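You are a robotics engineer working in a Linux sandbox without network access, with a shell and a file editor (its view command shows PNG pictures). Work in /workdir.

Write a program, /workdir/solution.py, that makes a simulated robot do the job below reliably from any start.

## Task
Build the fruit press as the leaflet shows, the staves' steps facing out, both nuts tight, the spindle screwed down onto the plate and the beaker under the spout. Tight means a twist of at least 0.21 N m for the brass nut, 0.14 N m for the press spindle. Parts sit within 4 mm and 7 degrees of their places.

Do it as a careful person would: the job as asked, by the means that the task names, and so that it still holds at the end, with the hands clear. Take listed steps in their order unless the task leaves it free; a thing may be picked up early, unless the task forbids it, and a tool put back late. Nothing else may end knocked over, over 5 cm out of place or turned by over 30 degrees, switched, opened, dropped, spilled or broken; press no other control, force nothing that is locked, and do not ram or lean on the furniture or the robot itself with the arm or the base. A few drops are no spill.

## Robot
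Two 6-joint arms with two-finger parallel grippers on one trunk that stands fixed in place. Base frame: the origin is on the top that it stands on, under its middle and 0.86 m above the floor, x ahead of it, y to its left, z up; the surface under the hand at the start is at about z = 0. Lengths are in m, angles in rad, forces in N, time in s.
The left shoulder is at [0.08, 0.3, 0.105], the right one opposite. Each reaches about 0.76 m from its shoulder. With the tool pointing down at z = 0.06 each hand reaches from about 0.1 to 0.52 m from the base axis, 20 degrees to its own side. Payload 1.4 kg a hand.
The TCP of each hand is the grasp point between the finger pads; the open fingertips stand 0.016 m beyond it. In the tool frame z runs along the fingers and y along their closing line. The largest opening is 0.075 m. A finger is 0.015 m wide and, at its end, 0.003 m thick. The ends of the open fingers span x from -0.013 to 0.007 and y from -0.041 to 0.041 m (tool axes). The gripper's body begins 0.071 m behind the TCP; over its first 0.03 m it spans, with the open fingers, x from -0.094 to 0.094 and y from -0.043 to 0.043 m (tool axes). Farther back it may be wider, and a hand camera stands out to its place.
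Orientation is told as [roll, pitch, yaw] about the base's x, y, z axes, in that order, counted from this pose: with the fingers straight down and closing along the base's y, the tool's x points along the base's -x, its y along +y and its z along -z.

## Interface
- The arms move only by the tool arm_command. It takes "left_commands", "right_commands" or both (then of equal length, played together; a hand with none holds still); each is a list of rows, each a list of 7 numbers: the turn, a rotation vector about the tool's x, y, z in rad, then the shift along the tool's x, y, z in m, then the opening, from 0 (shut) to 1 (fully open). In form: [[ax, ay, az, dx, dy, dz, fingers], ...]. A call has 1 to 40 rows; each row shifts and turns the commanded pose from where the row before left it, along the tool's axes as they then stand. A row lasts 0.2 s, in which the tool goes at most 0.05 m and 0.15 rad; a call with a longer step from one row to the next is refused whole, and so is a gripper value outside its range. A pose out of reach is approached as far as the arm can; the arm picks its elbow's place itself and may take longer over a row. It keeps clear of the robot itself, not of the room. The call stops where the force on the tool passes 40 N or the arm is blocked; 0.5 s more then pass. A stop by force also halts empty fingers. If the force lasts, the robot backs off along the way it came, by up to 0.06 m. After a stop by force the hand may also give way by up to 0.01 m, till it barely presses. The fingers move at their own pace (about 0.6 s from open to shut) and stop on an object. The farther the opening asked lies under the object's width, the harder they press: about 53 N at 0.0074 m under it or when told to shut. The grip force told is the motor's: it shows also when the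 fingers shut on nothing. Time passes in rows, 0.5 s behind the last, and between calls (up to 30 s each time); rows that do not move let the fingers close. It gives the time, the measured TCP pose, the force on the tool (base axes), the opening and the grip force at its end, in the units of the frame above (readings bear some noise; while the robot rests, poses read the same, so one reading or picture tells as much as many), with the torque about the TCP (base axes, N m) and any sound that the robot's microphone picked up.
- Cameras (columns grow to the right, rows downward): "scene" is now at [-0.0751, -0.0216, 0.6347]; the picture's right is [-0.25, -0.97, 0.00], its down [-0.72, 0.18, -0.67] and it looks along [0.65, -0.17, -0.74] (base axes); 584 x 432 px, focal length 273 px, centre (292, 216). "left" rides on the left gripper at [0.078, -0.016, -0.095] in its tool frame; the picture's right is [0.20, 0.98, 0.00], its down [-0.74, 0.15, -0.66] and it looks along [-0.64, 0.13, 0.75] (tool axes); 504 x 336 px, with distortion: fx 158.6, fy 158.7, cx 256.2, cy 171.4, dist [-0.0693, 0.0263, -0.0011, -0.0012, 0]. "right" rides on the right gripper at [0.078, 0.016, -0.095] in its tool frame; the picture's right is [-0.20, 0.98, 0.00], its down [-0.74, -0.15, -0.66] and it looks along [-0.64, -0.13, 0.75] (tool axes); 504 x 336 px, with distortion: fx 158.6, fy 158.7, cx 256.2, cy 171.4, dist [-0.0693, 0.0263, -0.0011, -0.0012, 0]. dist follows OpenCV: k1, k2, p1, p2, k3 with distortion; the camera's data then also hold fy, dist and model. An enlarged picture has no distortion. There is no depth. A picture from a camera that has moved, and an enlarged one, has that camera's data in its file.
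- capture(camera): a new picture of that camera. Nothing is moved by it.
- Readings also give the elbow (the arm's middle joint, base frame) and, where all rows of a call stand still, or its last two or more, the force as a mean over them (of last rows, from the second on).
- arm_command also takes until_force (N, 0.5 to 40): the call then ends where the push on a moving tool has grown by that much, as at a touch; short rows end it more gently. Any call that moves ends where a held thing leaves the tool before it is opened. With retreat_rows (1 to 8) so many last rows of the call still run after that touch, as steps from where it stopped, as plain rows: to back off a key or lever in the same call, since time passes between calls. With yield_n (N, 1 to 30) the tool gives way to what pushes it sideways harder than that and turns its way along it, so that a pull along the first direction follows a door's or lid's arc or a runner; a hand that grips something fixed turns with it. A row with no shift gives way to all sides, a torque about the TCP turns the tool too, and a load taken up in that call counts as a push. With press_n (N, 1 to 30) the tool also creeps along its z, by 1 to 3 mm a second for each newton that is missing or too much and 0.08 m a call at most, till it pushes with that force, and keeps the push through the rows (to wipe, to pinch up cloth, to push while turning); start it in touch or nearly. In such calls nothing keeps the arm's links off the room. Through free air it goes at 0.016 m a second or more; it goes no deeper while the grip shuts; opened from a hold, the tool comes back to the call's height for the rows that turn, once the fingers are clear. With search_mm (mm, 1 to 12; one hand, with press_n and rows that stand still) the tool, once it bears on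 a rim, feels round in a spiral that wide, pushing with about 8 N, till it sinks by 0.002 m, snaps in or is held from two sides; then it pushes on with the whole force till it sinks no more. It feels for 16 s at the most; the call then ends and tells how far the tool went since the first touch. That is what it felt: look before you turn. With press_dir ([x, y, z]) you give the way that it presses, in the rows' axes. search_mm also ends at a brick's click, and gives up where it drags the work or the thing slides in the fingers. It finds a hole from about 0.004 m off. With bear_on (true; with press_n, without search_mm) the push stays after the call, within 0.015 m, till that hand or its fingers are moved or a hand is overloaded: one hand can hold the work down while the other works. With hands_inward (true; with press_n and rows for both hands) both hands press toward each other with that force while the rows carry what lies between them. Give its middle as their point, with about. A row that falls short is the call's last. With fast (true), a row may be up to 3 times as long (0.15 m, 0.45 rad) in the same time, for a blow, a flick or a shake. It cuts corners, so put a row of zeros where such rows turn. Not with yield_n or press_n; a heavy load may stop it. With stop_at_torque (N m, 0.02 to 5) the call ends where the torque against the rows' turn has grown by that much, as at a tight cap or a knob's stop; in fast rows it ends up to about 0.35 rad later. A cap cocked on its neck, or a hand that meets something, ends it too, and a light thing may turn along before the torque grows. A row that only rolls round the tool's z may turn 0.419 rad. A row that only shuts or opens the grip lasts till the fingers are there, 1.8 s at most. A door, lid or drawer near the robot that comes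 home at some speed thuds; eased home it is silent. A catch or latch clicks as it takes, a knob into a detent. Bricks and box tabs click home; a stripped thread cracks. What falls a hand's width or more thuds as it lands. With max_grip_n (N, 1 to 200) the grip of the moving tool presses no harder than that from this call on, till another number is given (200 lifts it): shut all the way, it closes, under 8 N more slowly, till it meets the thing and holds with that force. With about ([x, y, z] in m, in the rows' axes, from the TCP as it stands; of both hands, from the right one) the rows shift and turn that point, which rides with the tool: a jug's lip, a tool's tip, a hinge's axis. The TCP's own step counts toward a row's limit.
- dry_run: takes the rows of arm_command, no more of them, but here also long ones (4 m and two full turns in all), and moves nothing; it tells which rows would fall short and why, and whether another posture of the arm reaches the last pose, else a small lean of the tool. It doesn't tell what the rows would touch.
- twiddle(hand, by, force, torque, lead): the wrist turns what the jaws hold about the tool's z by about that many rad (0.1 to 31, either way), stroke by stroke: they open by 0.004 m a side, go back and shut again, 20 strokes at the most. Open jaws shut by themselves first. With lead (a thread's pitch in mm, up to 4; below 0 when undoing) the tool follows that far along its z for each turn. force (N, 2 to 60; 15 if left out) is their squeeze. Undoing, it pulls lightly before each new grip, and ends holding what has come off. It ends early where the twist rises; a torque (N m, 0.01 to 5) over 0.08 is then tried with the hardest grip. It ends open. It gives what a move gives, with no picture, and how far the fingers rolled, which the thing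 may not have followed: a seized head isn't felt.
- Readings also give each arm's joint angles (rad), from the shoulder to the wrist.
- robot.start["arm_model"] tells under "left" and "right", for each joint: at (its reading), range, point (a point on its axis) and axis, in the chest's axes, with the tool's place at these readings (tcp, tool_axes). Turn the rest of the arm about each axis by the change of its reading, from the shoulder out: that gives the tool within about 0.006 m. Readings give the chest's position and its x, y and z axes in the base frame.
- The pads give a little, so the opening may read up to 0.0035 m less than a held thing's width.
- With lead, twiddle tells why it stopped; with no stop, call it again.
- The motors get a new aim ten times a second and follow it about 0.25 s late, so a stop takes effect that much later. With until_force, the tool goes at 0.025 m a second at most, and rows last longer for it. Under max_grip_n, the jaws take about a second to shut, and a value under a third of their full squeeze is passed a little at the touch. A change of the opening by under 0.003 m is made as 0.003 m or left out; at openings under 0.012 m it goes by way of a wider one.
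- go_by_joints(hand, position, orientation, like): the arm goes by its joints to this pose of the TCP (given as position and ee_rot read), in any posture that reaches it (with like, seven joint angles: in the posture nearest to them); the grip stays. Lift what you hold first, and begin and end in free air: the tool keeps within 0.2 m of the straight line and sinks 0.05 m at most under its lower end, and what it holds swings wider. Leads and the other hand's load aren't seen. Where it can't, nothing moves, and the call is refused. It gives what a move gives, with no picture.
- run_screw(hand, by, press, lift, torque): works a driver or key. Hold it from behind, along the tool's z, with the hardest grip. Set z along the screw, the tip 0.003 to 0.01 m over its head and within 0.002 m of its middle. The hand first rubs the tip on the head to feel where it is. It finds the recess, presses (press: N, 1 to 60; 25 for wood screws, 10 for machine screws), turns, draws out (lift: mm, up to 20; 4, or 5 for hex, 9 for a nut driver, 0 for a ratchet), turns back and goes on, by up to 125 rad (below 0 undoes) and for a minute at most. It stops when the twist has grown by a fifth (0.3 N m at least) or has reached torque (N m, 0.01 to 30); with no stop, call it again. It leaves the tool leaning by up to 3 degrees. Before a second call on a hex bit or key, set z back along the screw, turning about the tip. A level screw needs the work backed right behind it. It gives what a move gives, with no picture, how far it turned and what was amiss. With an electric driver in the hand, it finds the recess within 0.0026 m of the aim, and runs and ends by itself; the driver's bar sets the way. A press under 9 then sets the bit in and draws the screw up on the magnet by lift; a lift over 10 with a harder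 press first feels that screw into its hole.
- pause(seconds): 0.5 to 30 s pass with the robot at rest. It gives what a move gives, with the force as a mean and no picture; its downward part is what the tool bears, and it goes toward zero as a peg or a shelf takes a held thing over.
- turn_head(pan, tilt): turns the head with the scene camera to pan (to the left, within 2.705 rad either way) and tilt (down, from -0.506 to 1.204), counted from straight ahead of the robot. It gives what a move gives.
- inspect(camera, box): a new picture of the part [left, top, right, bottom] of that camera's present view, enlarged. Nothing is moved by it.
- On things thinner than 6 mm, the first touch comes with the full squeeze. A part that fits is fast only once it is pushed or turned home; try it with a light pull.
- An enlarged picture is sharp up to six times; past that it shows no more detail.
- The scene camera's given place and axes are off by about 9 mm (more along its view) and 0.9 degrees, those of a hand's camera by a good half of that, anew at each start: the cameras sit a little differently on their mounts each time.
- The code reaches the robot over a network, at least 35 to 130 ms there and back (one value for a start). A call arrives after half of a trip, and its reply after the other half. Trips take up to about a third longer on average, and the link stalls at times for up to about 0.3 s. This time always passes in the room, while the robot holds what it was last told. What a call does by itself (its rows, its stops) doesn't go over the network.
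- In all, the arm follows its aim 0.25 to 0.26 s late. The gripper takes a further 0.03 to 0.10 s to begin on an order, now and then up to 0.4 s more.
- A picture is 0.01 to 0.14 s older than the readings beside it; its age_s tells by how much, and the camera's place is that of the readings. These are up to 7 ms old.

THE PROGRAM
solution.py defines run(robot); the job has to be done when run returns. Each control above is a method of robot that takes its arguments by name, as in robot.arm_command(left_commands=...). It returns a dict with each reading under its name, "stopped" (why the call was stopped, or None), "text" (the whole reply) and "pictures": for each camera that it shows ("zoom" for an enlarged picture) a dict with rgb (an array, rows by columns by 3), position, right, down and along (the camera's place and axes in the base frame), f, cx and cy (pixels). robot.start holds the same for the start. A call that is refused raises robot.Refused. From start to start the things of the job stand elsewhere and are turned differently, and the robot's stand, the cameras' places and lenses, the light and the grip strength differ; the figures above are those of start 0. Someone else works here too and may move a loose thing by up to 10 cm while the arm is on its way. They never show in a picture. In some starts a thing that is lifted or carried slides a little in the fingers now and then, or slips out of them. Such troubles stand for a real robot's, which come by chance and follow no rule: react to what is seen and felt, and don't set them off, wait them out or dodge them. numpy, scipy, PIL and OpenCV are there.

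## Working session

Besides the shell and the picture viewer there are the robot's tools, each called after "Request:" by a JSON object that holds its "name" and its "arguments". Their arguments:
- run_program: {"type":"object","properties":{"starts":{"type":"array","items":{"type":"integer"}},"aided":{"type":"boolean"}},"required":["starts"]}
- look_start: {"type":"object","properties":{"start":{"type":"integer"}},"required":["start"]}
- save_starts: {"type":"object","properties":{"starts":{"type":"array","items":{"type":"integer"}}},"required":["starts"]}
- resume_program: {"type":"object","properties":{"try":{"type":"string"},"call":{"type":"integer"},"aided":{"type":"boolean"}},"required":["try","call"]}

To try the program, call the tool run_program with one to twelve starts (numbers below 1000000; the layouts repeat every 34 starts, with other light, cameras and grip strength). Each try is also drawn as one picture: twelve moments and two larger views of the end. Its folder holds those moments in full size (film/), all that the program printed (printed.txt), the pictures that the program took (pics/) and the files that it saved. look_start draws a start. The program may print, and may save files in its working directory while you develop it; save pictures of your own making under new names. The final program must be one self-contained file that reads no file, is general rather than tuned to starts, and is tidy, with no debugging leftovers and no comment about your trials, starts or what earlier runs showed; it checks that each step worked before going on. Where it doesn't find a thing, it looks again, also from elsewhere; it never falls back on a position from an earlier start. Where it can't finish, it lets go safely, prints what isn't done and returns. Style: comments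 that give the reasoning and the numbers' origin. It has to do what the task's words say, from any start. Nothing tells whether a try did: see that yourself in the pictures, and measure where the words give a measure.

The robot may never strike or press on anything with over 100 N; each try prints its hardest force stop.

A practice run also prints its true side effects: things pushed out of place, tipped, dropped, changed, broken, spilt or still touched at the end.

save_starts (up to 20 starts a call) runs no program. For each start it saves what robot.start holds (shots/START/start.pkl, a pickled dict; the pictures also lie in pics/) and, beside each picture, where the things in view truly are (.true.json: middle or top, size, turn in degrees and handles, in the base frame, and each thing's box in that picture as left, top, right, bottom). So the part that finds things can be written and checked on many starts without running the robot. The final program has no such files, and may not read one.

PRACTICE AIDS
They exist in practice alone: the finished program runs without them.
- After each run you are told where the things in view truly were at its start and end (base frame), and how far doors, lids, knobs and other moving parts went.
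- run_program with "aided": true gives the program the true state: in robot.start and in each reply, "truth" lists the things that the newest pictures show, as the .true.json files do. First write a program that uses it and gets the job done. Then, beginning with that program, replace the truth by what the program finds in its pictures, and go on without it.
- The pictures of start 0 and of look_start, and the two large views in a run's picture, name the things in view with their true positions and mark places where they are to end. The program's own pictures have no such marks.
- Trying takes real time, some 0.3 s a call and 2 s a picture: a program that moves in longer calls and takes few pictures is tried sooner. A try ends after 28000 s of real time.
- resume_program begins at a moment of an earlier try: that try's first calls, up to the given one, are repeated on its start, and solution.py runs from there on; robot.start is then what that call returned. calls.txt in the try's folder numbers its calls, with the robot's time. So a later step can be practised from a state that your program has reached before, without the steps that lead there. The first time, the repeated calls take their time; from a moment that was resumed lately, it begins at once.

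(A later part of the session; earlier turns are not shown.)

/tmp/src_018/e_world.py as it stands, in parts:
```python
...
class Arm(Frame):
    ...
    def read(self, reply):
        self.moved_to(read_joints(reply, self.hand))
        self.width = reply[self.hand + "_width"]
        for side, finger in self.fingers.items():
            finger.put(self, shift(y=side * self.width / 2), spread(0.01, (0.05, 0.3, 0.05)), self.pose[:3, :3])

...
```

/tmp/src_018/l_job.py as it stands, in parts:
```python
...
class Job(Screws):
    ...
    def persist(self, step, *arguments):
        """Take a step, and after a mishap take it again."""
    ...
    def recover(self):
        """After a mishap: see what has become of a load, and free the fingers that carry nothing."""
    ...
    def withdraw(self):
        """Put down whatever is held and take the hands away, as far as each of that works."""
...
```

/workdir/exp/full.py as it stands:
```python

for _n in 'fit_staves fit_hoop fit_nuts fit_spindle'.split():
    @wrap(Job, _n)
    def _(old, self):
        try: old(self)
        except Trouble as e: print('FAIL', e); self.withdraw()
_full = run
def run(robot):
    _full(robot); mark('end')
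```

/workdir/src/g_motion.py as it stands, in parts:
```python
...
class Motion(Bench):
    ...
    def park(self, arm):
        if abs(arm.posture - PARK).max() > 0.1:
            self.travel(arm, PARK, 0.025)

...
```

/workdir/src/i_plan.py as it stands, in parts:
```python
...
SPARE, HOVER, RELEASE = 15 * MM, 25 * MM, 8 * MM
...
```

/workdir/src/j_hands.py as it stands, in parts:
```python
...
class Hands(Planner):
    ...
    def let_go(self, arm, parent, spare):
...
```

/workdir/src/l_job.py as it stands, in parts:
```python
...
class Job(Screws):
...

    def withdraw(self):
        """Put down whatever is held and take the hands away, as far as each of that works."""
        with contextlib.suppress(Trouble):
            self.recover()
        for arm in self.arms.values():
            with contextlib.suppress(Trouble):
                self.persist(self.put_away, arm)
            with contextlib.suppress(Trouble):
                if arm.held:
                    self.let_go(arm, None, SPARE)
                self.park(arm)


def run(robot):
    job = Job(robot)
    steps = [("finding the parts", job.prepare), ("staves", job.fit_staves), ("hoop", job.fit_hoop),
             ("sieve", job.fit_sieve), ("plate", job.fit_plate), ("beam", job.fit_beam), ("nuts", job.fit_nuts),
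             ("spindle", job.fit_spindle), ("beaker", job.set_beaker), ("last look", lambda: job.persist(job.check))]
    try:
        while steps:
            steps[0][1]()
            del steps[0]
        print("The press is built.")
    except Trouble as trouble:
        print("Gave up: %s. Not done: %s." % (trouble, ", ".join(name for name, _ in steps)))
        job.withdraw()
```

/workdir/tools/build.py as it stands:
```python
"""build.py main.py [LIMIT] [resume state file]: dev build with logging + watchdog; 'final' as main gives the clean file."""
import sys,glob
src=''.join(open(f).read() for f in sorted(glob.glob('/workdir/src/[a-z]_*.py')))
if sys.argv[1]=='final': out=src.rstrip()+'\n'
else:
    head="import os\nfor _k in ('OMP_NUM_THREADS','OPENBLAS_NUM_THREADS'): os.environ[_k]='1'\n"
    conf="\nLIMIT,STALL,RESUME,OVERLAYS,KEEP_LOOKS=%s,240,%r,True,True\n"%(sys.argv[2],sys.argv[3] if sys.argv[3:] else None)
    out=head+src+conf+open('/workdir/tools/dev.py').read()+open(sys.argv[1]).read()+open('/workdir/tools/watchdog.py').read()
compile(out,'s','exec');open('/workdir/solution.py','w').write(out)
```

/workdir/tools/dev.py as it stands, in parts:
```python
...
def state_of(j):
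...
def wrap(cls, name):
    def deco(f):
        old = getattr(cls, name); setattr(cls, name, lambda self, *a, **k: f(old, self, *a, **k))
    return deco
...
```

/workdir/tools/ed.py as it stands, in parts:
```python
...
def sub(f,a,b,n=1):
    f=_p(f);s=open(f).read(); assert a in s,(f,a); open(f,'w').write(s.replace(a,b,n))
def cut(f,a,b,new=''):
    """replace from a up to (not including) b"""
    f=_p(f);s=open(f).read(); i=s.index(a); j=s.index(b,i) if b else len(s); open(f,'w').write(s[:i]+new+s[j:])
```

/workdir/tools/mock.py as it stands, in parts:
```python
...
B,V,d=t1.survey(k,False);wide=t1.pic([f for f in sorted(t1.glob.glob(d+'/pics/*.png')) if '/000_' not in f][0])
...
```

```bash
cd /workdir && cat tools/watchdog.py && cat tools/dev.py && cat tools/ed.py
```

```text
# ---- practice only: ends a try that stalls or overruns
import threading as _th, ctypes as _ct, time as _tm, traceback as _tb, os as _os
class Overdue(BaseException): pass
class _Robot:
    def __init__(s,r): s._r=r;s.calls=0;s.beat=_tm.time();s.last=None
    def __getattr__(s,n):
        a=getattr(s._r,n)
        if n in('start','Refused'): return a
        def f(**k):
            s.beat=_tm.time()+200
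            try: r=a(**k)
            finally: s.beat=_tm.time()
            s.calls+=1;s.last=r
            return r
        return f
_run=run
def run(robot):
    R=_Robot(robot);t0=_tm.time();me=_th.get_ident();done=_th.Event()
    def dog():
        n=0
        while not done.wait(2):
            if _tm.time()-t0>LIMIT or _tm.time()-R.beat>STALL:
                n+=1
                if n%8==1: _ct.pythonapi.PyThreadState_SetAsyncExc(_ct.c_ulong(me),_ct.py_object(Overdue))
                if n>60: _os._exit(1)
    _th.Thread(target=dog,daemon=True).start()
    try: _run(R)
    except Overdue: print('WATCHDOG',round(_tm.time()-t0),'')
    except Exception: open('crash.txt','w').write(_tb.format_exc());print('CRASH',_tb.format_exc()[-100:])
    finally: done.set()


# ---- practice only: logging, overlays, saved states
import pickle as _pk, time as _time, os as _o
np.set_printoptions(precision=1, suppress=True, linewidth=220)
cv2.setNumThreads(1)
U = np.array([1 / DEG] * 3 + [1000] * 3)
_T0 = _time.time()
_J = []
def note(*a):
    j = _J[0]
    with open('log.txt', 'a') as f: print('%d %.0f/%.0f/%.0f' % (j.robot.calls, j.reply['time'], _time.time() - _T0, _time.process_time()), *a, file=f)
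def overlay(B, v, things):
    im = cv2.convertScaleAbs(v.rgb[..., ::-1], alpha=1.1)
    for o, _, t in B.belief.sights([v], things, 0):
        for u in np.rint(o.uv).astype(int): im[u[1], u[0]] = (0, 0, 255) if t.name != 'stand' else (255, 0, 255)
    return im
def state_of(j):
    F = j.belief.frames
    def enc(v):
        if isinstance(v, Frame): return ('F', F.index(v))
        if isinstance(v, list): return ('L', [enc(x) for x in v])
        if isinstance(v, dict): return ('D', [(enc(k), enc(x)) for k, x in v.items()])
        return ('V', v)
    keep = 'down barred slack value parent found fell readings torques width aim opening held seat'.split()
    return dict(P=j.belief.P.copy(), calls=j.robot.calls, frames=[{k: enc(getattr(f, k)) for k in keep if hasattr(f, k)} for f in F],
                job={k: enc(getattr(j, k)) for k in ('lost', 'seats', 'tight') if hasattr(j, k)})
def set_state(j, s):
    F = j.belief.frames
    def dec(v): return F[v[1]] if v[0] == 'F' else [dec(x) for x in v[1]] if v[0] == 'L' else {dec(k): dec(x) for k, x in v[1]} if v[0] == 'D' else v[1]
    j.belief.P = s['P'].copy()
    for f, d in zip(F, s['frames']):
        for k, v in d.items(): setattr(f, k, dec(v))
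    for k, v in s['job'].items(): setattr(j, k, dec(v))
def mark(name):
    _pk.dump(state_of(j), open('state_%d.pkl' % j.robot.calls, 'wb'))
def wrap(cls, name):
    def deco(f):
        old = getattr(cls, name); setattr(cls, name, lambda self, *a, **k: f(old, self, *a, **k))
    return deco
@wrap(Eyes, 'picture')
def _(old, self, name, box):
    v = old(self, name, box); v.call, v.name = self.robot.calls, name
    return v
@wrap(Belief, 'fit')
def _(old, self, views, things, *a, **k):
    self.last = old(self, views, things, *a, **k)
    return self.last
@wrap(Eyes, 'confirm')
def _(old, self, views, wanted, others=(), **k):
    if not _J: return old(self, views, wanted, others, **k)
    cam = views[-1].camera if views else self.head
    T = [inv(cam.pose) @ t.pose for t in wanted]
    if views and KEEP_LOOKS:
        s = state_of(self); F = self.belief.frames
        s.update(views=[(v.call, v.name) for v in views], wanted=[F.index(t) for t in wanted], others=[F.index(t) for t in others])
        _pk.dump(s, open('look_%04d.pkl' % views[-1].call, 'wb'))
    r = old(self, views, wanted, others, **k)
    note('look', ''.join(v.name[0] for v in views), 'MISSING' if r else '', ' '.join('%s %.2f/%d' % (t.name, *s) for t, s in self.belief.last.items() if t in wanted),
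         '|', ' '.join('%.2f' % s[0] for t, s in self.belief.last.items() if t not in wanted), *[gap(cam.pose @ A, t.pose) * U for A, t in zip(T, wanted)])
    if views and OVERLAYS:
        ims = [overlay(self, v, [*wanted, *others]) for v in views]; h = max(i.shape[0] for i in ims)
        cv2.imwrite('o_%04d.jpg' % views[-1].call, np.hstack([np.pad(i, ((0, h - i.shape[0]), (0, 0), (0, 0))) for i in ims]), [1, 93])
    return r
@wrap(Motion, 'send')
def _(old, self, arm, aims, **o):
    q0 = arm.readings; r = ''
    try: return old(self, arm, aims, **o)
    except Stopped as e: r = str(e)[:300]; raise
    finally:
        R = self.reply; h = arm.hand
        extra = [l for l in R['text'].split('\n') if not l.startswith(('time', 'left_', 'right_', 'chest', 'head')) and 'joints allow' not in l]
        if _J:
            import sys; f = sys._getframe(2); who = f.f_code.co_name + '<' + f.f_back.f_code.co_name
            p = (inv(self.stand.pose) @ (arm.held.pose if arm.held else arm.pose @ PINCH))[:3, 3]
            note(' ', h[0], who, len(aims), {k: (np.round(v, 2).tolist()) for k, v in o.items() if k != 'press_dir'} or '', 'at', p * 1e3, 'lead', gap(forward(h, arm.readings), arm.aim) * U, 'F', R[h + '_force'], 'M', R[h + '_wrist_torque'], 'w %.1f' % (arm.width * 1e3), R[h + '_gripper_force'], r, ' '.join(extra)[:300] if not r else '')
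            with open('sends.txt', 'a') as f: print(self.robot.calls, SIDE[h], int(bool(arm.held)), *np.r_[q0, arm.readings, inverse(h, arm.aim), R[h + '_wrist_torque'], R[h + '_force']].round(5), file=f)
@wrap(Motion, 'anchor')
def _(old, self, arm):
    T, A, t = arm.pose, arm.aim, self.reply['time']; old(self, arm)
    note('  anchor', arm.hand[0], 'refused' * (A is arm.aim), gap(T, arm.pose) * U, self.reply['stopped'] or '')
@wrap(Motion, 'slide')
def _(old, self, arm, tool, point=np.eye(4), *a, **k):
    old(self, arm, tool, point, *a, **k); note('     miss', self.miss(arm, tool, point) * U)
@wrap(Motion, 'sink')
def _(old, self, arm, *a):
    r = old(self, arm, *a); note('   SINK', np.r_[a[0][2, 3], a[2:]] * 1e3, 'behind %.1f' % (r * 1e3)); return r
@wrap(Planner, 'plan')
def _(old, self, things, places):
    t, m = old(self, things, places); z = m.grip.tool[:3, 2]
    note('PLAN', t.name, self.parts.index(t), m.arm.hand, 'score %.2f' % m.score, 'home' if m.home else 'spot %s' % (m.place[-1][:3, 3] * 1e3), 'w %.0f tilt %.0f' % (m.grip.width * 1e3, np.arccos(-z[2]) / DEG), (m.grip.tool @ PINCH)[:3, 3] * 1e3)
    return t, m
@wrap(Hands, 'watch_joint')
def _(old, self, arm, point, slip):
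    old(self, arm, point, slip); t = arm.held; T = inv(self.stand.pose @ self.goal) @ t.pose @ point
    note('JOINT', slip, t.name, np.r_[T[:2, 2], yaw_of(T), T[:3, 3]] * U, 'pinch', (inv(t.value) @ PINCH)[:3, 3] * 1e3)
@wrap(Job, 'install')
def _(old, self, things, seat, *a):
    for t in things:
        if t in self.seats and np.allclose(self.seats[t], seat, atol=0.005): return t
    self.goal = seat; t0 = _time.time(); _N.clear(); t = old(self, things, seat, *a); T = inv(seat) @ t.value
    note('SEAT', t.name, np.r_[T[:2, 2], yaw_of(T), T[:3, 3]] * U); print(t.name[:2] * (t.name != 'stave') + ''.join(_N).replace('.', '').replace('P', '') + str(_N.count('.')), end=' '); mark(t.name); return t
_N = []
def _count(cls, name, letter):
    wrap(cls, name)(lambda old, self, *a, **k: (_N.append(letter), old(self, *a, **k))[1])
_count(Hands, 'pick', 'P'); _count(Hands, 'set_down', 'D'); _count(Hands, 'watch_joint', '.'); _count(Eyes, 'find', 'F')
@wrap(Trouble, '__init__')
def _(old, self, *a):
    old(self, *a)
    if _J: note('TROUBLE', *a); _N.append('!'); _pk.dump(state_of(_J[0]), open('trouble_%d.pkl' % _J[0].robot.calls, 'wb'))
@wrap(Screws, 'tighten')
def _(old, self, arm, thing, span):
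    mark('snug ' + thing.name); slide, T0, rec = self.slide, arm.pose, []
    def spy(*a):
        slide(*a); R = self.reply; h = arm.hand
        rec.append('%.1f:%.2f' % (-yaw_of(arm.pose @ inv(T0)) / DEG, (R[h + '_wrist_torque'] + np.cross((arm.pose - thing.pose)[:3, 3], R[h + '_force']))[2]))
    self.slide = spy
    try: return old(self, arm, thing, span)
    finally: del self.slide; note('TIGHTEN', thing.name, *rec); print('T' + rec[-1] if rec else '', end=' ')
@wrap(Screws, 'longest_stroke')
def _(old, self, *a):
    r = old(self, *a); note('STROKE', r[0].hand, r[2] / DEG, np.arccos(-r[1].tool[2, 2]) / DEG); return r
@wrap(Bench, 'search')
def _(old, self, t, views, *a):
    r = old(self, t, views, *a)
    if _J: note('SEARCH', t.name, len(views), '%.2f' % r, t.pose[:3, 3] * 1e3, 'lean %.0f' % (lean_of(t.pose) / DEG))
    return r
@wrap(Job, '__init__')
def _(old, self, robot):
    now = robot.start
    if RESUME and now['time'] > 1: robot.start = _pk.load(open(_o.path.dirname(RESUME) + '/start.pkl', 'rb'))
    old(self, robot); _pk.dump(robot.start, open('start.pkl', 'wb')); _J[:] = [self]
    if RESUME and now['time'] > 1:
        s = _pk.load(open(RESUME, 'rb')); set_state(self, s); robot.calls = s['calls']; self.take_in(now); self.prepare = lambda: None
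@wrap(Job, 'prepare')
def _(old, self): old(self); mark('prepared')
@wrap(Screws, 'screw_down')
def _(old, self, t, seat):
    if t not in self.tight: old(self, t, seat)
_count(Job, 'take_again', 'A')
def _p(f): return '/workdir/'+(f if '/' in f else 'src/%s.py'%f)
def sub(f,a,b,n=1):
    f=_p(f);s=open(f).read(); assert a in s,(f,a); open(f,'w').write(s.replace(a,b,n))
def cut(f,a,b,new=''):
    """replace from a up to (not including) b"""
    f=_p(f);s=open(f).read(); i=s.index(a); j=s.index(b,i) if b else len(s); open(f,'w').write(s[:i]+new+s[j:])
```

```bash
cd /workdir && python - <<'E'
exec(open('tools/ed.py').read())
cut('l_job','    def withdraw(self):','def run(robot):','''    def withdraw(self):
        """Put down whatever is held and take the hands away, as far as each of that works."""
        with contextlib.suppress(Exception):
            self.recover()
        for arm in self.arms.values():
            with contextlib.suppress(Exception):
                self.persist(self.put_away, arm)
            with contextlib.suppress(Exception):
                if arm.held:
                    self.let_go(arm, None, SPARE)
                self.park(arm)


''')
sub('l_job','    except Trouble as trouble:\n        print("Gave up','    except Exception as trouble:  # whatever went wrong, the hands must not stay on the work\n        print("Gave up')
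open('tools/dev.py','a').write('''@wrap(Job, 'withdraw')
def _(old, self):
    import sys, traceback
    e = sys.exc_info()[1]
    if e is not None and not isinstance(e, Trouble):
        open('crash.txt', 'a').write(traceback.format_exc()); print('CRASH', repr(e)[:80])
        _pk.dump(state_of(self), open('trouble_%d.pkl' % self.robot.calls, 'wb'))
    old(self)
''')
E
python tools/build.py exp/full.py 5000 && time OMP_NUM_THREADS=1 timeout 570 python tools/mock.py 1 | tail -5; df -h /workdir | tail -1; free -m
```

```text
1 mat 0.67 0.81 0.74 0.76 0.80 0.73 0.73 0.72 0.69 hoop 0.78 stand 0.83 mat 0.63 0.79 0.67 beam 0.72 [ 0.5 -0.1 -0.1  0.6 -0.4 -1.4] t 0.4 5.6
   
D3 D3 D3 3 3 3 3 D3 DD3 DD3 ho3 si3 pl3 be5 nu!26 T6.9:-0.01 nu!26 T6.9:0.03 sp!26 T6.9:0.03 be2 The press is built.
120.77682495117188
/dev/vda        252G   17G   65G  21% /
               total        used        free      shared  buff/cache   available
Mem:            3984         432        3160          13         687        3552
Swap:              0           0           0
real	2m7.334s
user	2m6.557s
sys	0m0.511s
```

Request:
{"name": "run_program", "arguments": {"starts": [22,23,24,25,26,27,28,29,30,31]}}

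```text
start 22: the program ran to its end; ended at 1716 s after 1338 calls; force stops 0; side effects: none; picture: runs/020_start22/film.png
truly, at the start (base frame, m): press stand middle [0.256, -0.021, 0.11], turned -86.0 degrees; oak stave middle [0.31, 0.352, 0.052], turned -87.0 degrees; oak stave middle [0.313, 0.3, 0.052], turned -87.0 degrees; oak stave middle [0.316, 0.248, 0.052], turned -87.0 degrees; oak stave middle [0.318, 0.196, 0.052], turned -87.0 degrees; oak stave middle [0.321, 0.144, 0.052], turned -87.0 degrees; oak stave middle [0.377, 0.356, 0.052], turned -87.0 degrees; oak stave middle [0.38, 0.304, 0.052], turned -87.0 degrees; oak stave middle [0.382, 0.252, 0.052], turned -87.0 degrees; oak stave middle [0.385, 0.2, 0.052], turned -87.0 degrees; oak stave middle [0.388, 0.148, 0.052], turned -87.0 degrees; steel hoop middle [0.201, 0.282, 0.027], turned -87.0 degrees; mash sieve middle [0.311, -0.217, 0.053], turned -87.0 degrees; press plate middle [0.172, -0.207, 0.029], turned 14.0 degrees; press beam middle [0.412, -0.291, 0.034], turned -87.0 degrees; juice beaker middle [0.208, 0.147, 0.034], turned -87.0 degrees
truly, at the end (base frame, m): press stand middle [0.256, -0.021, 0.11], turned -86.0 degrees; oak stave middle [0.349, -0.015, 0.115], turned 93.0 degrees; oak stave middle [0.255, 0.009, 0.115], turned -122.0 degrees; oak stave middle [0.279, 0.029, 0.115], turned -158.0 degrees; oak stave middle [0.286, -0.068, 0.115], turned -15.0 degrees; oak stave middle [0.341, -0.045, 0.115], turned 58.0 degrees; oak stave middle [0.337, 0.014, 0.115], turned 130.0 degrees; oak stave middle [0.247, -0.022, 0.115], turned -86.0 degrees; oak stave middle [0.259, -0.051, 0.115], turned -50.0 degrees; oak stave middle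 [0.311, 0.031, 0.115], turned 166.0 degrees; oak stave middle [0.317, -0.066, 0.115], turned 22.0 degrees; steel hoop middle [0.298, -0.018, 0.144], turned 3.0 degrees; mash sieve middle [0.298, -0.019, 0.132], turned -93.0 degrees; press plate middle [0.298, -0.018, 0.17], turned -17.0 degrees; press beam middle [0.298, -0.019, 0.203], turned 94.0 degrees; juice beaker middle [0.192, -0.025, 0.04], turned -134.0 degrees
D3 5 D5 5 3 3 3 3 3 3 ho5 si3 pl3 be5 nuD6 T38.3:0.50 FAIL no grip takes the nut to its place
spFD6 T10.1:0.68 be2 The press is built.

start 23: the program ran to its end; ended at 1658 s after 1315 calls; force stops 0; side effects: none; picture: runs/020_start23/film.png
truly, at the start (base frame, m): press stand middle [0.31, 0.149, 0.11], turned -92.0 degrees; oak stave middle [0.367, 0.526, 0.052], turned -91.0 degrees; oak stave middle [0.367, 0.474, 0.052], turned -91.0 degrees; oak stave middle [0.366, 0.422, 0.052], turned -91.0 degrees; oak stave middle [0.365, 0.37, 0.052], turned -91.0 degrees; oak stave middle [0.365, 0.318, 0.052], turned -91.0 degrees; oak stave middle [0.434, 0.525, 0.052], turned -91.0 degrees; oak stave middle [0.434, 0.473, 0.052], turned -91.0 degrees; oak stave middle [0.433, 0.421, 0.052], turned -91.0 degrees; oak stave middle [0.432, 0.369, 0.052], turned -91.0 degrees; oak stave middle [0.432, 0.317, 0.052], turned -91.0 degrees; steel hoop middle [0.253, 0.463, 0.027], turned -91.0 degrees; mash sieve middle [0.331, -0.042, 0.053], turned -91.0 degrees; press plate middle [0.146, -0.072, 0.024], turned 1.0 degrees; press beam middle [0.427, -0.123, 0.034], turned -91.0 degrees; juice beaker middle [0.185, 0.349, 0.034], turned 0.0 degrees
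truly, at the end (base frame, m): press stand middle [0.312, 0.147, 0.11], turned -93.0 degrees; oak stave middle [0.397, 0.173, 0.115], turned 122.0 degrees; oak stave middle [0.373, 0.192, 0.115], turned 160.0 degrees; oak stave middle [0.405, 0.143, 0.115], turned 87.0 degrees; oak stave middle [0.312, 0.117, 0.115], turned -57.0 degrees; oak stave middle [0.394, 0.113, 0.115], turned 51.0 degrees; oak stave middle [0.368, 0.095, 0.115], turned 15.0 degrees; oak stave middle [0.341, 0.194, 0.115], turned -165.0 degrees; oak stave middle [0.315, 0.176, 0.115], turned -129.0 degrees; oak stave middle [0.305, 0.147, 0.115], turned -93.0 degrees; oak stave middle [0.336, 0.097, 0.115], turned -22.0 degrees; steel hoop middle [0.356, 0.144, 0.144], turned 177.0 degrees; mash sieve middle [0.356, 0.145, 0.132], turned -56.0 degrees; press plate middle [0.355, 0.144, 0.17], turned 118.0 degrees; press beam middle [0.355, 0.144, 0.203], turned -93.0 degrees; juice beaker middle [0.25, 0.149, 0.04], turned -137.0 degrees
D3 3 D7 3 3 3 3 3 D5 3 ho4 si3 pl3 be5 nuD6 T34.1:0.59 FAIL no grip takes the nut to its place
spF6 T12.2:0.79 beA3 The press is built.

start 24: the program ran to its end; ended at 1958 s after 1482 calls; force stops 0; side effects: none; picture: runs/020_start24/film.png
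truly, at the start (base frame, m): press stand middle [0.341, 0.019, 0.11], turned -87.0 degrees; oak stave middle [0.364, 0.398, 0.052], turned -86.0 degrees; oak stave middle [0.368, 0.346, 0.052], turned -86.0 degrees; oak stave middle [0.372, 0.294, 0.052], turned -86.0 degrees; oak stave middle [0.376, 0.242, 0.052], turned -86.0 degrees; oak stave middle [0.379, 0.19, 0.052], turned -86.0 degrees; oak stave middle [0.431, 0.403, 0.052], turned -86.0 degrees; oak stave middle [0.435, 0.351, 0.052], turned -86.0 degrees; oak stave middle [0.439, 0.299, 0.052], turned -86.0 degrees; oak stave middle [0.442, 0.247, 0.052], turned -86.0 degrees; oak stave middle [0.446, 0.195, 0.052], turned -86.0 degrees; steel hoop middle [0.256, 0.326, 0.027], turned -86.0 degrees; mash sieve middle [0.376, -0.171, 0.053], turned -86.0 degrees; press plate middle [0.27, -0.214, 0.029], turned 76.0 degrees; press beam middle [0.479, -0.243, 0.034], turned -86.0 degrees; juice beaker middle [0.231, 0.178, 0.034], turned -117.0 degrees
truly, at the end (base frame, m): press stand middle [0.341, 0.019, 0.11], turned -87.0 degrees; oak stave middle [0.434, 0.024, 0.115], turned 93.0 degrees; oak stave middle [0.397, 0.07, 0.115], turned 165.0 degrees; oak stave middle [0.332, 0.019, 0.115], turned -87.0 degrees; oak stave middle [0.402, -0.027, 0.115], turned 21.0 degrees; oak stave middle [0.427, -0.007, 0.115], turned 57.0 degrees; oak stave middle [0.423, 0.053, 0.115], turned 129.0 degrees; oak stave middle [0.365, 0.068, 0.115], turned -159.0 degrees; oak stave middle [0.341, 0.049, 0.115], turned -124.0 degrees; oak stave middle [0.344, -0.011, 0.115], turned -52.0 degrees; oak stave middle [0.37, -0.028, 0.115], turned -14.0 degrees; steel hoop middle [0.384, 0.021, 0.144], turned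 -177.0 degrees; mash sieve middle [0.384, 0.02, 0.132], turned -8.0 degrees; press plate middle [0.385, 0.021, 0.17], turned 59.0 degrees; press beam middle [0.383, 0.021, 0.203], turned -87.0 degrees; juice beaker middle [0.277, 0.014, 0.04], turned -52.0 degrees
D3 5 5 3 3 5 3 3 D3 3 ho5 si3 pl3 be5 nu6 T33.5:0.53 nuD6 T15.0:0.51 sp6 T12.3:0.49 be2 The press is built.

start 25: the program ran to its end; ended at 2104 s after 1573 calls; force stops 0; side effects: none; picture: runs/020_start25/film.png
truly, at the start (base frame, m): press stand middle [0.332, 0.036, 0.11], turned -99.0 degrees; oak stave middle [0.417, 0.405, 0.052], turned -96.0 degrees; oak stave middle [0.411, 0.353, 0.052], turned -96.0 degrees; oak stave middle [0.405, 0.301, 0.052], turned -96.0 degrees; oak stave middle [0.4, 0.25, 0.052], turned -96.0 degrees; oak stave middle [0.394, 0.198, 0.052], turned -96.0 degrees; oak stave middle [0.478, 0.345, 0.052], turned -96.0 degrees; oak stave middle [0.472, 0.294, 0.052], turned -96.0 degrees; oak stave middle [0.466, 0.242, 0.052], turned -96.0 degrees; oak stave middle [0.46, 0.19, 0.052], turned -96.0 degrees; steel hoop middle [0.298, 0.353, 0.027], turned -96.0 degrees; mash sieve middle [0.352, -0.16, 0.053], turned 174.0 degrees; press plate middle [0.115, -0.152, 0.017], turned -164.0 degrees; press beam middle [0.412, -0.247, 0.034], turned -96.0 degrees; juice beaker middle [0.251, 0.23, 0.034], turned 174.0 degrees; brass nut middle [0.205, -0.227, 0.019], turned -130.0 degrees
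truly, at the end (base frame, m): press stand middle [0.332, 0.036, 0.11], turned -99.0 degrees; oak stave middle [0.419, 0.053, 0.115], turned 117.0 degrees; oak stave middle [0.397, 0.076, 0.115], turned 154.0 degrees; oak stave middle [0.366, 0.081, 0.115], turned -170.0 degrees; oak stave middle [0.351, -0.015, 0.115], turned -27.0 degrees; oak stave middle [0.382, -0.021, 0.115], turned 9.0 degrees; oak stave middle [0.325, 0.038, 0.115], turned -98.0 degrees; oak stave middle [0.329, 0.007, 0.115], turned -63.0 degrees; oak stave middle [0.411, -0.005, 0.115], turned 45.0 degrees; oak stave middle [0.338, 0.066, 0.115], turned -135.0 degrees; steel hoop middle [0.375, 0.03, 0.145], turned 171.0 degrees; mash sieve middle [0.375, 0.029, 0.132], turned 179.0 degrees; press plate middle [0.375, 0.03, 0.17], turned -107.0 degrees; press beam middle [0.374, 0.029, 0.203], turned -99.0 degrees; juice beaker middle [0.271, 0.045, 0.04], turned -139.0 degrees; brass nut middle [0.36, -0.062, 0.216], turned -139.0 degrees
D3 5 3 3 3 3 3 D3 D3 D7 ho4 si3 plF4 be5 nu6 T34.2:0.54 nuD6 T14.4:0.46 sp6 T9.6:0.50 be2 Gave up: the nut has left its place. Not done: last look.

start 26: the program ran to its end; ended at 1962 s after 1524 calls; force stops 0; side effects: none; picture: runs/020_start26/film.png
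truly, at the start (base frame, m): press stand middle [0.332, 0.011, 0.11], turned -83.0 degrees; oak stave middle [0.334, 0.39, 0.052], turned -83.0 degrees; oak stave middle [0.34, 0.338, 0.052], turned -83.0 degrees; oak stave middle [0.346, 0.287, 0.052], turned -83.0 degrees; oak stave middle [0.352, 0.235, 0.052], turned -83.0 degrees; oak stave middle [0.358, 0.184, 0.052], turned -83.0 degrees; oak stave middle [0.401, 0.398, 0.052], turned -83.0 degrees; oak stave middle [0.407, 0.346, 0.052], turned -83.0 degrees; oak stave middle [0.413, 0.295, 0.052], turned -83.0 degrees; oak stave middle [0.419, 0.243, 0.052], turned -83.0 degrees; oak stave middle [0.425, 0.191, 0.052], turned -83.0 degrees; steel hoop middle [0.229, 0.314, 0.027], turned -83.0 degrees; mash sieve middle [0.356, -0.211, 0.053], turned -180.0 degrees; press plate middle [0.157, -0.162, 0.017], turned -120.0 degrees; press beam middle [0.476, -0.246, 0.034], turned -83.0 degrees; juice beaker middle [0.186, 0.177, 0.034], turned 124.0 degrees
truly, at the end (base frame, m): press stand middle [0.332, 0.011, 0.11], turned -83.0 degrees; oak stave middle [0.425, 0.022, 0.115], turned 96.0 degrees; oak stave middle [0.412, 0.05, 0.115], turned 132.0 degrees; oak stave middle [0.33, 0.042, 0.115], turned -120.0 degrees; oak stave middle [0.337, -0.019, 0.115], turned -47.0 degrees; oak stave middle [0.419, -0.009, 0.115], turned 61.0 degrees; oak stave middle [0.396, -0.03, 0.115], turned 25.0 degrees; oak stave middle [0.385, 0.066, 0.115], turned 168.0 degrees; oak stave middle [0.353, 0.063, 0.115], turned -156.0 degrees; oak stave middle [0.324, 0.01, 0.115], turned -83.0 degrees; oak stave middle [0.365, -0.034, 0.115], turned -12.0 degrees; steel hoop middle [0.374, 0.016, 0.144], turned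 6.0 degrees; mash sieve middle [0.375, 0.017, 0.132], turned 178.0 degrees; press plate middle [0.375, 0.018, 0.17], turned -175.0 degrees; press beam middle [0.375, 0.017, 0.203], turned -84.0 degrees; juice beaker middle [0.269, 0.003, 0.04], turned -151.0 degrees
D4 3 D5 3 D3 3 D3 3 D3 3 ho6 si3 pl3 be5 nu11 T22.6:0.53 nuD6 T27.4:0.54 spD6 T12.1:0.60 be2 The press is built.

start 27: the program ran to its end; ended at 1783 s after 1559 calls; force stops 0; side effects: none; picture: runs/020_start27/film.png
truly, at the start (base frame, m): press stand middle [0.347, -0.005, 0.11], turned -96.0 degrees; oak stave middle [0.425, 0.377, 0.052], turned -94.0 degrees; oak stave middle [0.422, 0.325, 0.052], turned -94.0 degrees; oak stave middle [0.418, 0.273, 0.052], turned -94.0 degrees; oak stave middle [0.415, 0.221, 0.052], turned -94.0 degrees; oak stave middle [0.412, 0.169, 0.052], turned -94.0 degrees; oak stave middle [0.492, 0.373, 0.052], turned -94.0 degrees; oak stave middle [0.489, 0.321, 0.052], turned -94.0 degrees; oak stave middle [0.485, 0.269, 0.052], turned -94.0 degrees; oak stave middle [0.482, 0.217, 0.052], turned -94.0 degrees; oak stave middle [0.479, 0.165, 0.052], turned -94.0 degrees; steel hoop middle [0.308, 0.32, 0.027], turned -94.0 degrees; mash sieve middle [0.354, -0.196, 0.053], turned -94.0 degrees; press plate middle [0.223, -0.225, 0.029], turned 15.0 degrees; press beam middle [0.445, -0.282, 0.034], turned -94.0 degrees; juice beaker middle [0.19, 0.255, 0.022], turned 141.0 degrees
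truly, at the end (base frame, m): press stand middle [0.347, -0.005, 0.11], turned -95.0 degrees; oak stave middle [0.433, 0.017, 0.115], turned 120.0 degrees; oak stave middle [0.41, 0.037, 0.115], turned 157.0 degrees; oak stave middle [0.34, -0.004, 0.115], turned -95.0 degrees; oak stave middle [0.346, -0.035, 0.115], turned -59.0 degrees; oak stave middle [0.369, -0.056, 0.115], turned -25.0 degrees; oak stave middle [0.378, 0.041, 0.115], turned -166.0 degrees; oak stave middle [0.4, -0.059, 0.115], turned 13.0 degrees; oak stave middle [0.44, -0.014, 0.115], turned 85.0 degrees; oak stave middle [0.428, -0.043, 0.115], turned 48.0 degrees; oak stave middle [0.352, 0.025, 0.115], turned -131.0 degrees; steel hoop middle [0.391, -0.009, 0.146], turned 174.0 degrees; mash sieve middle [0.39, -0.009, 0.132], turned -41.0 degrees; press plate middle [0.391, -0.009, 0.17], turned -5.0 degrees; press beam middle [0.389, -0.01, 0.203], turned -96.0 degrees; juice beaker middle [0.284, 0.002, 0.04], turned 18.0 degrees
D5 D11 D5 3 D3 3 D3 3 D3 D3 ho9 si3 pl3 be5 nu11 T46.6:0.51 FAIL no grip takes the nut to its place
spF6 T23.4:0.57 be2 The press is built.

start 28: the program ran to its end; ended at 2064 s after 1622 calls; force stops 0; side effects: none; picture: runs/020_start28/film.png
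truly, at the start (base frame, m): press stand middle [0.303, -0.095, 0.11], turned -96.0 degrees; oak stave middle [0.357, 0.274, 0.052], turned -98.0 degrees; oak stave middle [0.349, 0.223, 0.052], turned -98.0 degrees; oak stave middle [0.342, 0.171, 0.052], turned -98.0 degrees; oak stave middle [0.334, 0.12, 0.052], turned -98.0 degrees; oak stave middle [0.327, 0.069, 0.052], turned -98.0 degrees; oak stave middle [0.423, 0.265, 0.052], turned -98.0 degrees; oak stave middle [0.415, 0.213, 0.052], turned -98.0 degrees; oak stave middle [0.408, 0.162, 0.052], turned -98.0 degrees; oak stave middle [0.401, 0.11, 0.052], turned -98.0 degrees; oak stave middle [0.393, 0.059, 0.052], turned -98.0 degrees; steel hoop middle [0.236, 0.227, 0.027], turned -98.0 degrees; mash sieve middle [0.321, -0.327, 0.053], turned 80.0 degrees; press plate middle [0.169, -0.273, 0.029], turned 169.0 degrees; press beam middle [0.388, -0.385, 0.034], turned -97.0 degrees; juice beaker middle [0.216, 0.094, 0.034], turned -98.0 degrees
truly, at the end (base frame, m): press stand middle [0.303, -0.095, 0.11], turned -96.0 degrees; oak stave middle [0.39, -0.075, 0.115], turned 119.0 degrees; oak stave middle [0.308, -0.066, 0.115], turned -132.0 degrees; oak stave middle [0.366, -0.053, 0.115], turned 156.0 degrees; oak stave middle [0.325, -0.146, 0.115], turned -25.0 degrees; oak stave middle [0.383, -0.134, 0.115], turned 48.0 degrees; oak stave middle [0.356, -0.15, 0.115], turned 11.0 degrees; oak stave middle [0.295, -0.095, 0.115], turned -96.0 degrees; oak stave middle [0.335, -0.05, 0.115], turned -168.0 degrees; oak stave middle [0.302, -0.125, 0.115], turned -60.0 degrees; oak stave middle [0.396, -0.106, 0.115], turned 83.0 degrees; steel hoop middle [0.347, -0.1, 0.144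], turned 174.0 degrees; mash sieve middle [0.345, -0.1, 0.132], turned 141.0 degrees; press plate middle [0.346, -0.1, 0.17], turned -78.0 degrees; press beam middle [0.345, -0.1, 0.203], turned -96.0 degrees; juice beaker middle [0.24, -0.09, 0.04], turned -21.0 degrees
FD3 D3 D3 F3 3 3 !F5 F3 3 F3 ho4 siF3 plFD3 be5 nu16 T39.2:0.53 nuD6 T42.1:0.53 sp!F6 T13.3:0.57 be2 The press is built.

start 29: the program ran to its end; ended at 2517 s after 2057 calls; force stops 0; side effects: none; picture: runs/020_start29/film.png
truly, at the start (base frame, m): press stand middle [0.327, 0.14, 0.11], turned -95.0 degrees; oak stave middle [0.404, 0.518, 0.052], turned -94.0 degrees; oak stave middle [0.4, 0.466, 0.052], turned -94.0 degrees; oak stave middle [0.396, 0.414, 0.052], turned -94.0 degrees; oak stave middle [0.392, 0.363, 0.052], turned -94.0 degrees; oak stave middle [0.388, 0.311, 0.052], turned -94.0 degrees; oak stave middle [0.471, 0.513, 0.052], turned -94.0 degrees; oak stave middle [0.467, 0.461, 0.052], turned -94.0 degrees; oak stave middle [0.463, 0.409, 0.052], turned -94.0 degrees; oak stave middle [0.459, 0.358, 0.052], turned -94.0 degrees; oak stave middle [0.455, 0.306, 0.052], turned -94.0 degrees; steel hoop middle [0.287, 0.463, 0.027], turned -94.0 degrees; mash sieve middle [0.32, -0.052, 0.053], turned -150.0 degrees; press plate middle [0.14, -0.06, 0.023], turned 78.0 degrees; press beam middle [0.422, -0.133, 0.034], turned -94.0 degrees; juice beaker middle [0.246, 0.331, 0.034], turned 40.0 degrees
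truly, at the end (base frame, m): press stand middle [0.327, 0.141, 0.11], turned -95.0 degrees; oak stave middle [0.414, 0.163, 0.115], turned 121.0 degrees; oak stave middle [0.42, 0.132, 0.115], turned 85.0 degrees; oak stave middle [0.35, 0.089, 0.115], turned -24.0 degrees; oak stave middle [0.408, 0.103, 0.115], turned 49.0 degrees; oak stave middle [0.381, 0.087, 0.115], turned 13.0 degrees; oak stave middle [0.359, 0.186, 0.115], turned -167.0 degrees; oak stave middle [0.332, 0.17, 0.115], turned -131.0 degrees; oak stave middle [0.32, 0.141, 0.115], turned -95.0 degrees; oak stave middle [0.326, 0.111, 0.115], turned -60.0 degrees; steel hoop middle [0.371, 0.136, 0.144], turned 174.0 degrees; mash sieve middle [0.371, 0.136, 0.132], turned -92.0 degrees; press plate middle [0.371, 0.135, 0.17], turned -167.0 degrees; press beam middle [0.37, 0.137, 0.203], turned -95.0 degrees; juice beaker middle [0.266, 0.146, 0.04], turned -31.0 degrees; brass nut middle [0.378, 0.229, 0.216], turned -179.0 degrees
D3 5 DF5 3 3 3 !D!D63 3 D3 D5 ho5 si!F3 pl3 be7 nu6 T34.3:0.42 nuD6 T24.7:0.51 sp6 T15.1:0.82 be2 The press is built.

start 30: the program ran to its end; ended at 3012 s after 2294 calls; force stops 0; side effects: none; picture: runs/020_start30/film.png
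truly, at the start (base frame, m): press stand middle [0.366, 0.111, 0.11], turned -93.0 degrees; oak stave middle [0.433, 0.483, 0.052], turned -93.0 degrees; oak stave middle [0.43, 0.431, 0.052], turned -93.0 degrees; oak stave middle [0.427, 0.379, 0.052], turned -93.0 degrees; oak stave middle [0.424, 0.328, 0.052], turned -93.0 degrees; oak stave middle [0.421, 0.276, 0.052], turned -93.0 degrees; oak stave middle [0.5, 0.479, 0.052], turned -93.0 degrees; oak stave middle [0.497, 0.427, 0.052], turned -93.0 degrees; oak stave middle [0.494, 0.376, 0.052], turned -93.0 degrees; oak stave middle [0.491, 0.324, 0.052], turned -93.0 degrees; oak stave middle [0.488, 0.272, 0.052], turned -93.0 degrees; steel hoop middle [0.317, 0.426, 0.027], turned -93.0 degrees; mash sieve middle [0.348, -0.074, 0.053], turned 111.0 degrees; press plate middle [0.158, -0.061, 0.017], turned -67.0 degrees; press beam middle [0.463, -0.168, 0.034], turned -93.0 degrees; juice beaker middle [0.246, 0.301, 0.034], turned 172.0 degrees
truly, at the end (base frame, m): press stand middle [0.366, 0.111, 0.11], turned -93.0 degrees; oak stave middle [0.452, 0.135, 0.115], turned 123.0 degrees; oak stave middle [0.396, 0.158, 0.115], turned -166.0 degrees; oak stave middle [0.39, 0.061, 0.115], turned -21.0 degrees; oak stave middle [0.422, 0.059, 0.115], turned 14.0 degrees; oak stave middle [0.37, 0.141, 0.115], turned -130.0 degrees; oak stave middle [0.46, 0.105, 0.115], turned 87.0 degrees; oak stave middle [0.76, 0.366, 0.008], turned 8.0 degrees; oak stave middle [0.366, 0.082, 0.115], turned -57.0 degrees; oak stave middle [0.448, 0.076, 0.115], turned 50.0 degrees; steel hoop middle [0.409, 0.109, 0.146], turned 176.0 degrees; mash sieve middle [0.408, 0.108, 0.132], turned 168.0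 degrees; press plate middle [0.409, 0.107, 0.17], turned 44.0 degrees; press beam middle [0.409, 0.108, 0.203], turned -94.0 degrees; juice beaker middle [0.304, 0.114, 0.04], turned -161.0 degrees; brass nut middle [0.403, 0.015, 0.216], turned -31.0 degrees
D3 3 7 3 3 3 3 D3 D!FDF3 FAIL the stave is nowhere to be seen
ho3 si3 pl3 be5 nu6 T22.4:0.55 nuD6 T42.2:0.57 spD6 T15.2:0.54 be2 The press is built.

start 31: the program ran to its end; ended at 2226 s after 1723 calls; force stops 0; side effects: none; picture: runs/020_start31/film.png
truly, at the start (base frame, m): press stand middle [0.354, 0.114, 0.11], turned -99.0 degrees; oak stave middle [0.428, 0.487, 0.052], turned -96.0 degrees; oak stave middle [0.422, 0.435, 0.052], turned -96.0 degrees; oak stave middle [0.417, 0.383, 0.052], turned -96.0 degrees; oak stave middle [0.412, 0.331, 0.052], turned -96.0 degrees; oak stave middle [0.407, 0.28, 0.052], turned -96.0 degrees; oak stave middle [0.494, 0.48, 0.052], turned -96.0 degrees; oak stave middle [0.489, 0.428, 0.052], turned -96.0 degrees; oak stave middle [0.484, 0.376, 0.052], turned -96.0 degrees; oak stave middle [0.479, 0.325, 0.052], turned -96.0 degrees; oak stave middle [0.473, 0.273, 0.052], turned -96.0 degrees; steel hoop middle [0.309, 0.434, 0.027], turned -96.0 degrees; mash sieve middle [0.341, -0.076, 0.053], turned -96.0 degrees; press plate middle [0.196, -0.055, 0.029], turned 102.0 degrees; press beam middle [0.429, -0.165, 0.034], turned -96.0 degrees; juice beaker middle [0.204, 0.311, 0.03], turned 177.0 degrees
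truly, at the end (base frame, m): press stand middle [0.354, 0.114, 0.11], turned -99.0 degrees; oak stave middle [0.442, 0.13, 0.115], turned 117.0 degrees; oak stave middle [0.446, 0.1, 0.115], turned 81.0 degrees; oak stave middle [0.373, 0.062, 0.115], turned -28.0 degrees; oak stave middle [0.432, 0.072, 0.115], turned 45.0 degrees; oak stave middle [0.404, 0.057, 0.115], turned 8.0 degrees; oak stave middle [0.388, 0.158, 0.115], turned -171.0 degrees; oak stave middle [0.347, 0.115, 0.115], turned -99.0 degrees; oak stave middle [0.36, 0.144, 0.115], turned -135.0 degrees; oak stave middle [0.351, 0.085, 0.115], turned -63.0 degrees; steel hoop middle [0.397, 0.107, 0.144], turned 171.0 degrees; mash sieve middle [0.397, 0.107, 0.132], turned -30.0 degrees; press plate middle [0.397, 0.107, 0.17], turned -151.0 degrees; press beam middle [0.396, 0.108, 0.203], turned -100.0 degrees; juice beaker middle [0.293, 0.123, 0.04], turned 115.0 degrees; brass nut middle [0.411, 0.2, 0.216], turned 26.0 degrees
D3 5 D3 3 3 3 3 3 !FD5 D3 ho4 si3 plF3 be5 nu6 T51.6:0.59 nuD6 T39.3:0.54 spDD6 T20.0:0.64 beD2 The press is built.
```

```bash
cd /workdir; for s in 22 23 27; do echo == $s; grep -n -E "SEARCH|TROUBLE|MARK prepared" runs/020_start$s/log.txt | cut -c1-110 | tail -32; done
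```

```text
== 22
82:98 139/132/16 SEARCH beaker 2 0.83 [205.9 145.7  12.8] lean 0
86:121 144/209/29 SEARCH spindle 20 0.60 [ 276.9 -347.3   15.1] lean 76
87:121 144/256/42 SEARCH nut 20 0.50 [392.2  98.6  14.1] lean 90
88:121 144/279/54 SEARCH nut 20 0.30 [0. 0. 0.] lean 0
93:127 184/305/55 SEARCH spindle 2 0.60 [ 274.8 -346.8   17. ] lean 76
101:136 201/319/55 SEARCH nut 2 0.00 [392.2  98.6  14.1] lean 90
102:136 201/319/55 SEARCH nut 1 0.00 [392.2  98.6  14.1] lean 90
107:144 209/328/56 SEARCH nut 4 0.00 [392.2  98.6  14.1] lean 90
108:144 209/329/57 SEARCH nut 4 0.00 [0. 0. 0.] lean 0
111:148 217/335/57 SEARCH nut 2 0.00 [392.2  98.6  14.1] lean 90
112:148 217/336/58 SEARCH nut 2 0.00 [0. 0. 0.] lean 0
115:154 225/344/59 SEARCH nut 4 0.00 [392.2  98.6  14.1] lean 90
116:154 225/345/60 SEARCH nut 4 0.00 [0. 0. 0.] lean 0
119:160 233/352/61 SEARCH nut 4 0.57 [ 144.7 -425.    -0.3] lean 3
120:160 233/353/62 SEARCH nut 4 0.59 [ 140.3 -319.7   -0.1] lean 2
123:163 238/358/62 SEARCH nut 1 0.55 [ 144.4 -426.7   -0.5] lean 1
127:168 241/361/63 SEARCH nut 2 0.53 [ 139.4 -319.7   -0.5] lean 3
129:170 243/363/63 MARK prepared [335, 205]
1290:1073 1297/2056/130 TROUBLE the right arm was stopped: stopped in row 12 (right hand): the torque grew by 
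1367:1116 1332/2232/134 TROUBLE no grip takes the nut to its place
1370:1120 1340/2239/134 SEARCH nut 1 0.68 [ 139.4 -319.3   -1. ] lean 5
1372:1120 1340/2243/137 TROUBLE no grip takes the nut to its place
1373:1122 1340/2246/137 SEARCH nut 1 0.66 [ 139.4 -319.3   -1.2] lean 5
1375:1122 1340/2249/141 TROUBLE no grip takes the nut to its place
1376:1124 1340/2253/141 SEARCH nut 1 0.66 [ 139.8 -319.3   -1.5] lean 6
1378:1124 1340/2257/144 TROUBLE no grip takes the nut to its place
1379:1126 1340/2261/145 SEARCH nut 1 0.61 [ 140.  -319.5   -2. ] lean 6
1381:1126 1340/2264/148 TROUBLE no grip takes the nut to its place
1382:1128 1340/2268/148 SEARCH nut 1 0.63 [ 140.5 -319.6   -2.4] lean 6
1384:1128 1340/2271/151 TROUBLE no grip takes the nut to its place
1385:1130 1340/2275/152 SEARCH nut 1 0.41 [ 142.3 -312.3   14.4] lean 91
1561:1284 1654/3003/162 TROUBLE the left arm was stopped: stopped in row 6 (left hand): the torque grew by the
== 23
3:16 9/22/5 SEARCH sieve 12 0.75 [334.1 -34.1  12.8] lean 0
4:16 9/23/6 SEARCH plate 12 0.76 [153.8 -63.8   5.9] lean 13
5:16 9/24/6 SEARCH beaker 12 0.89 [190.8 357.1  12.2] lean 0
68:76 111/112/12 SEARCH sieve 2 0.74 [333.5 -38.3  12.1] lean 0
74:83 123/122/12 SEARCH plate 2 0.76 [151.9 -69.8   7.5] lean 12
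82:92 136/132/13 SEARCH beaker 2 0.86 [184.8 351.7  11.7] lean 0
86:107 141/170/22 SEARCH spindle 12 0.61 [ 371.9 -181.7   16.7] lean 76
87:107 141/218/32 SEARCH nut 12 0.64 [ 167.  -234.1    7.6] lean 45
88:107 141/262/42 SEARCH nut 12 0.63 [ 166.  -176.     9.7] lean 39
93:113 178/290/43 SEARCH spindle 2 0.59 [ 371.8 -181.9   16.7] lean 76
99:120 190/303/44 SEARCH nut 2 0.58 [ 167.2 -234.3    5.9] lean 42
105:127 197/311/45 SEARCH nut 2 0.52 [ 166.1 -174.9    6.3] lean 33
109:131 203/316/45 MARK prepared [278, 161]
1231:1010 1198/1925/112 TROUBLE the left arm was stopped: stopped in row 13 (left hand): the torque grew by th
1306:1052 1230/2036/116 TROUBLE no grip takes the nut to its place
1309:1056 1238/2043/116 SEARCH nut 1 0.60 [ 165.8 -233.6    6.9] lean 42
1313:1059 1242/2050/119 TROUBLE no grip takes the nut to its place
1318:1066 1254/2062/120 SEARCH nut 2 0.65 [ 166.2 -234.2    5.6] lean 41
1320:1067 1254/2066/123 TROUBLE no grip takes the nut to its place
1325:1074 1267/2077/124 SEARCH nut 2 0.60 [ 164.7 -233.6    6.7] lean 35
1327:1075 1267/2081/127 TROUBLE no grip takes the nut to its place
1332:1082 1279/2092/128 SEARCH nut 2 0.62 [ 166.4 -234.2    6.3] lean 43
1336:1085 1282/2097/130 TROUBLE no grip takes the nut to its place
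1341:1092 1292/2109/131 SEARCH nut 2 0.60 [ 166.5 -234.2    6.2] lean 43
1343:1093 1292/2113/134 TROUBLE no grip takes the nut to its place
1346:1097 1300/2120/135 SEARCH nut 1 0.62 [ 165.4 -233.3    7.1] lean 40
1506:1231 1580/2722/142 TROUBLE the left arm was stopped: stopped in row 6 (left hand): the torque grew by the
== 27
3:16 8/19/6 SEARCH sieve 12 0.75 [ 352.1 -184.2   13. ] lean 0
4:16 8/20/7 SEARCH plate 12 0.81 [ 223.3 -215.4    9.4] lean 0
5:16 8/22/7 SEARCH beaker 12 0.67 [187.3 267.8  -0.9] lean 3
68:74 105/102/13 SEARCH sieve 2 0.73 [ 353.3 -190.8   12. ] lean 0
74:81 115/110/14 SEARCH plate 2 0.81 [ 222.  -219.7   11.7] lean 0
82:90 128/120/14 SEARCH beaker 2 0.75 [190.3 260.8   0.2] lean 0
86:105 133/170/25 SEARCH spindle 12 0.09 [0. 0. 0.] lean 0
87:105 133/224/35 SEARCH nut 12 0.64 [ 217.1 -337.9   11.8] lean 3
88:105 133/267/46 SEARCH nut 12 0.42 [ 162.6 -331.6   13.9] lean 89
93:111 171/289/47 SEARCH nut 2 0.54 [ 217.5 -338.7   10.6] lean 4
97:116 176/295/47 SEARCH nut 2 0.55 [ 164.1 -324.9   -0.8] lean 2
103:125 184/304/49 SEARCH spindle 4 0.59 [ 420.7 -344.4   14.1] lean 75
106:129 188/309/50 SEARCH spindle 2 0.56 [ 419.9 -345.7   16.7] lean 76
110:133 195/314/51 MARK prepared [270, 92]
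1558:1282 1378/2374/130 TROUBLE the right arm was stopped: stopped in row 20 (right hand): the torque grew by 
1653:1334 1419/2516/133 TROUBLE no grip takes the nut to its place
1658:1339 1426/2522/134 SEARCH nut 1 0.64 [ 163.9 -324.6   -0.7] lean 3
1660:1339 1426/2525/137 TROUBLE no grip takes the nut to its place
1661:1341 1426/2528/137 SEARCH nut 1 0.65 [ 164.1 -324.1   -0.4] lean 4
1663:1341 1426/2531/140 TROUBLE no grip takes the nut to its place
1664:1343 1426/2535/140 SEARCH nut 1 0.69 [ 164.3 -323.9   -0.3] lean 5
1666:1343 1426/2537/143 TROUBLE no grip takes the nut to its place
1667:1345 1426/2540/143 SEARCH nut 1 0.71 [ 164.3 -323.7   -0.1] lean 6
1671:1347 1440/2545/146 TROUBLE no grip takes the nut to its place
1674:1351 1445/2550/146 SEARCH nut 1 0.68 [ 164.7 -323.6   -0.2] lean 7
1676:1351 1445/2553/149 TROUBLE no grip takes the nut to its place
1677:1353 1445/2556/149 SEARCH nut 1 0.67 [ 164.6 -323.7   -0.2] lean 6
1835:1487 1718/3078/156 TROUBLE the right arm was stopped: stopped in row 6 (right hand): the torque grew by t
```

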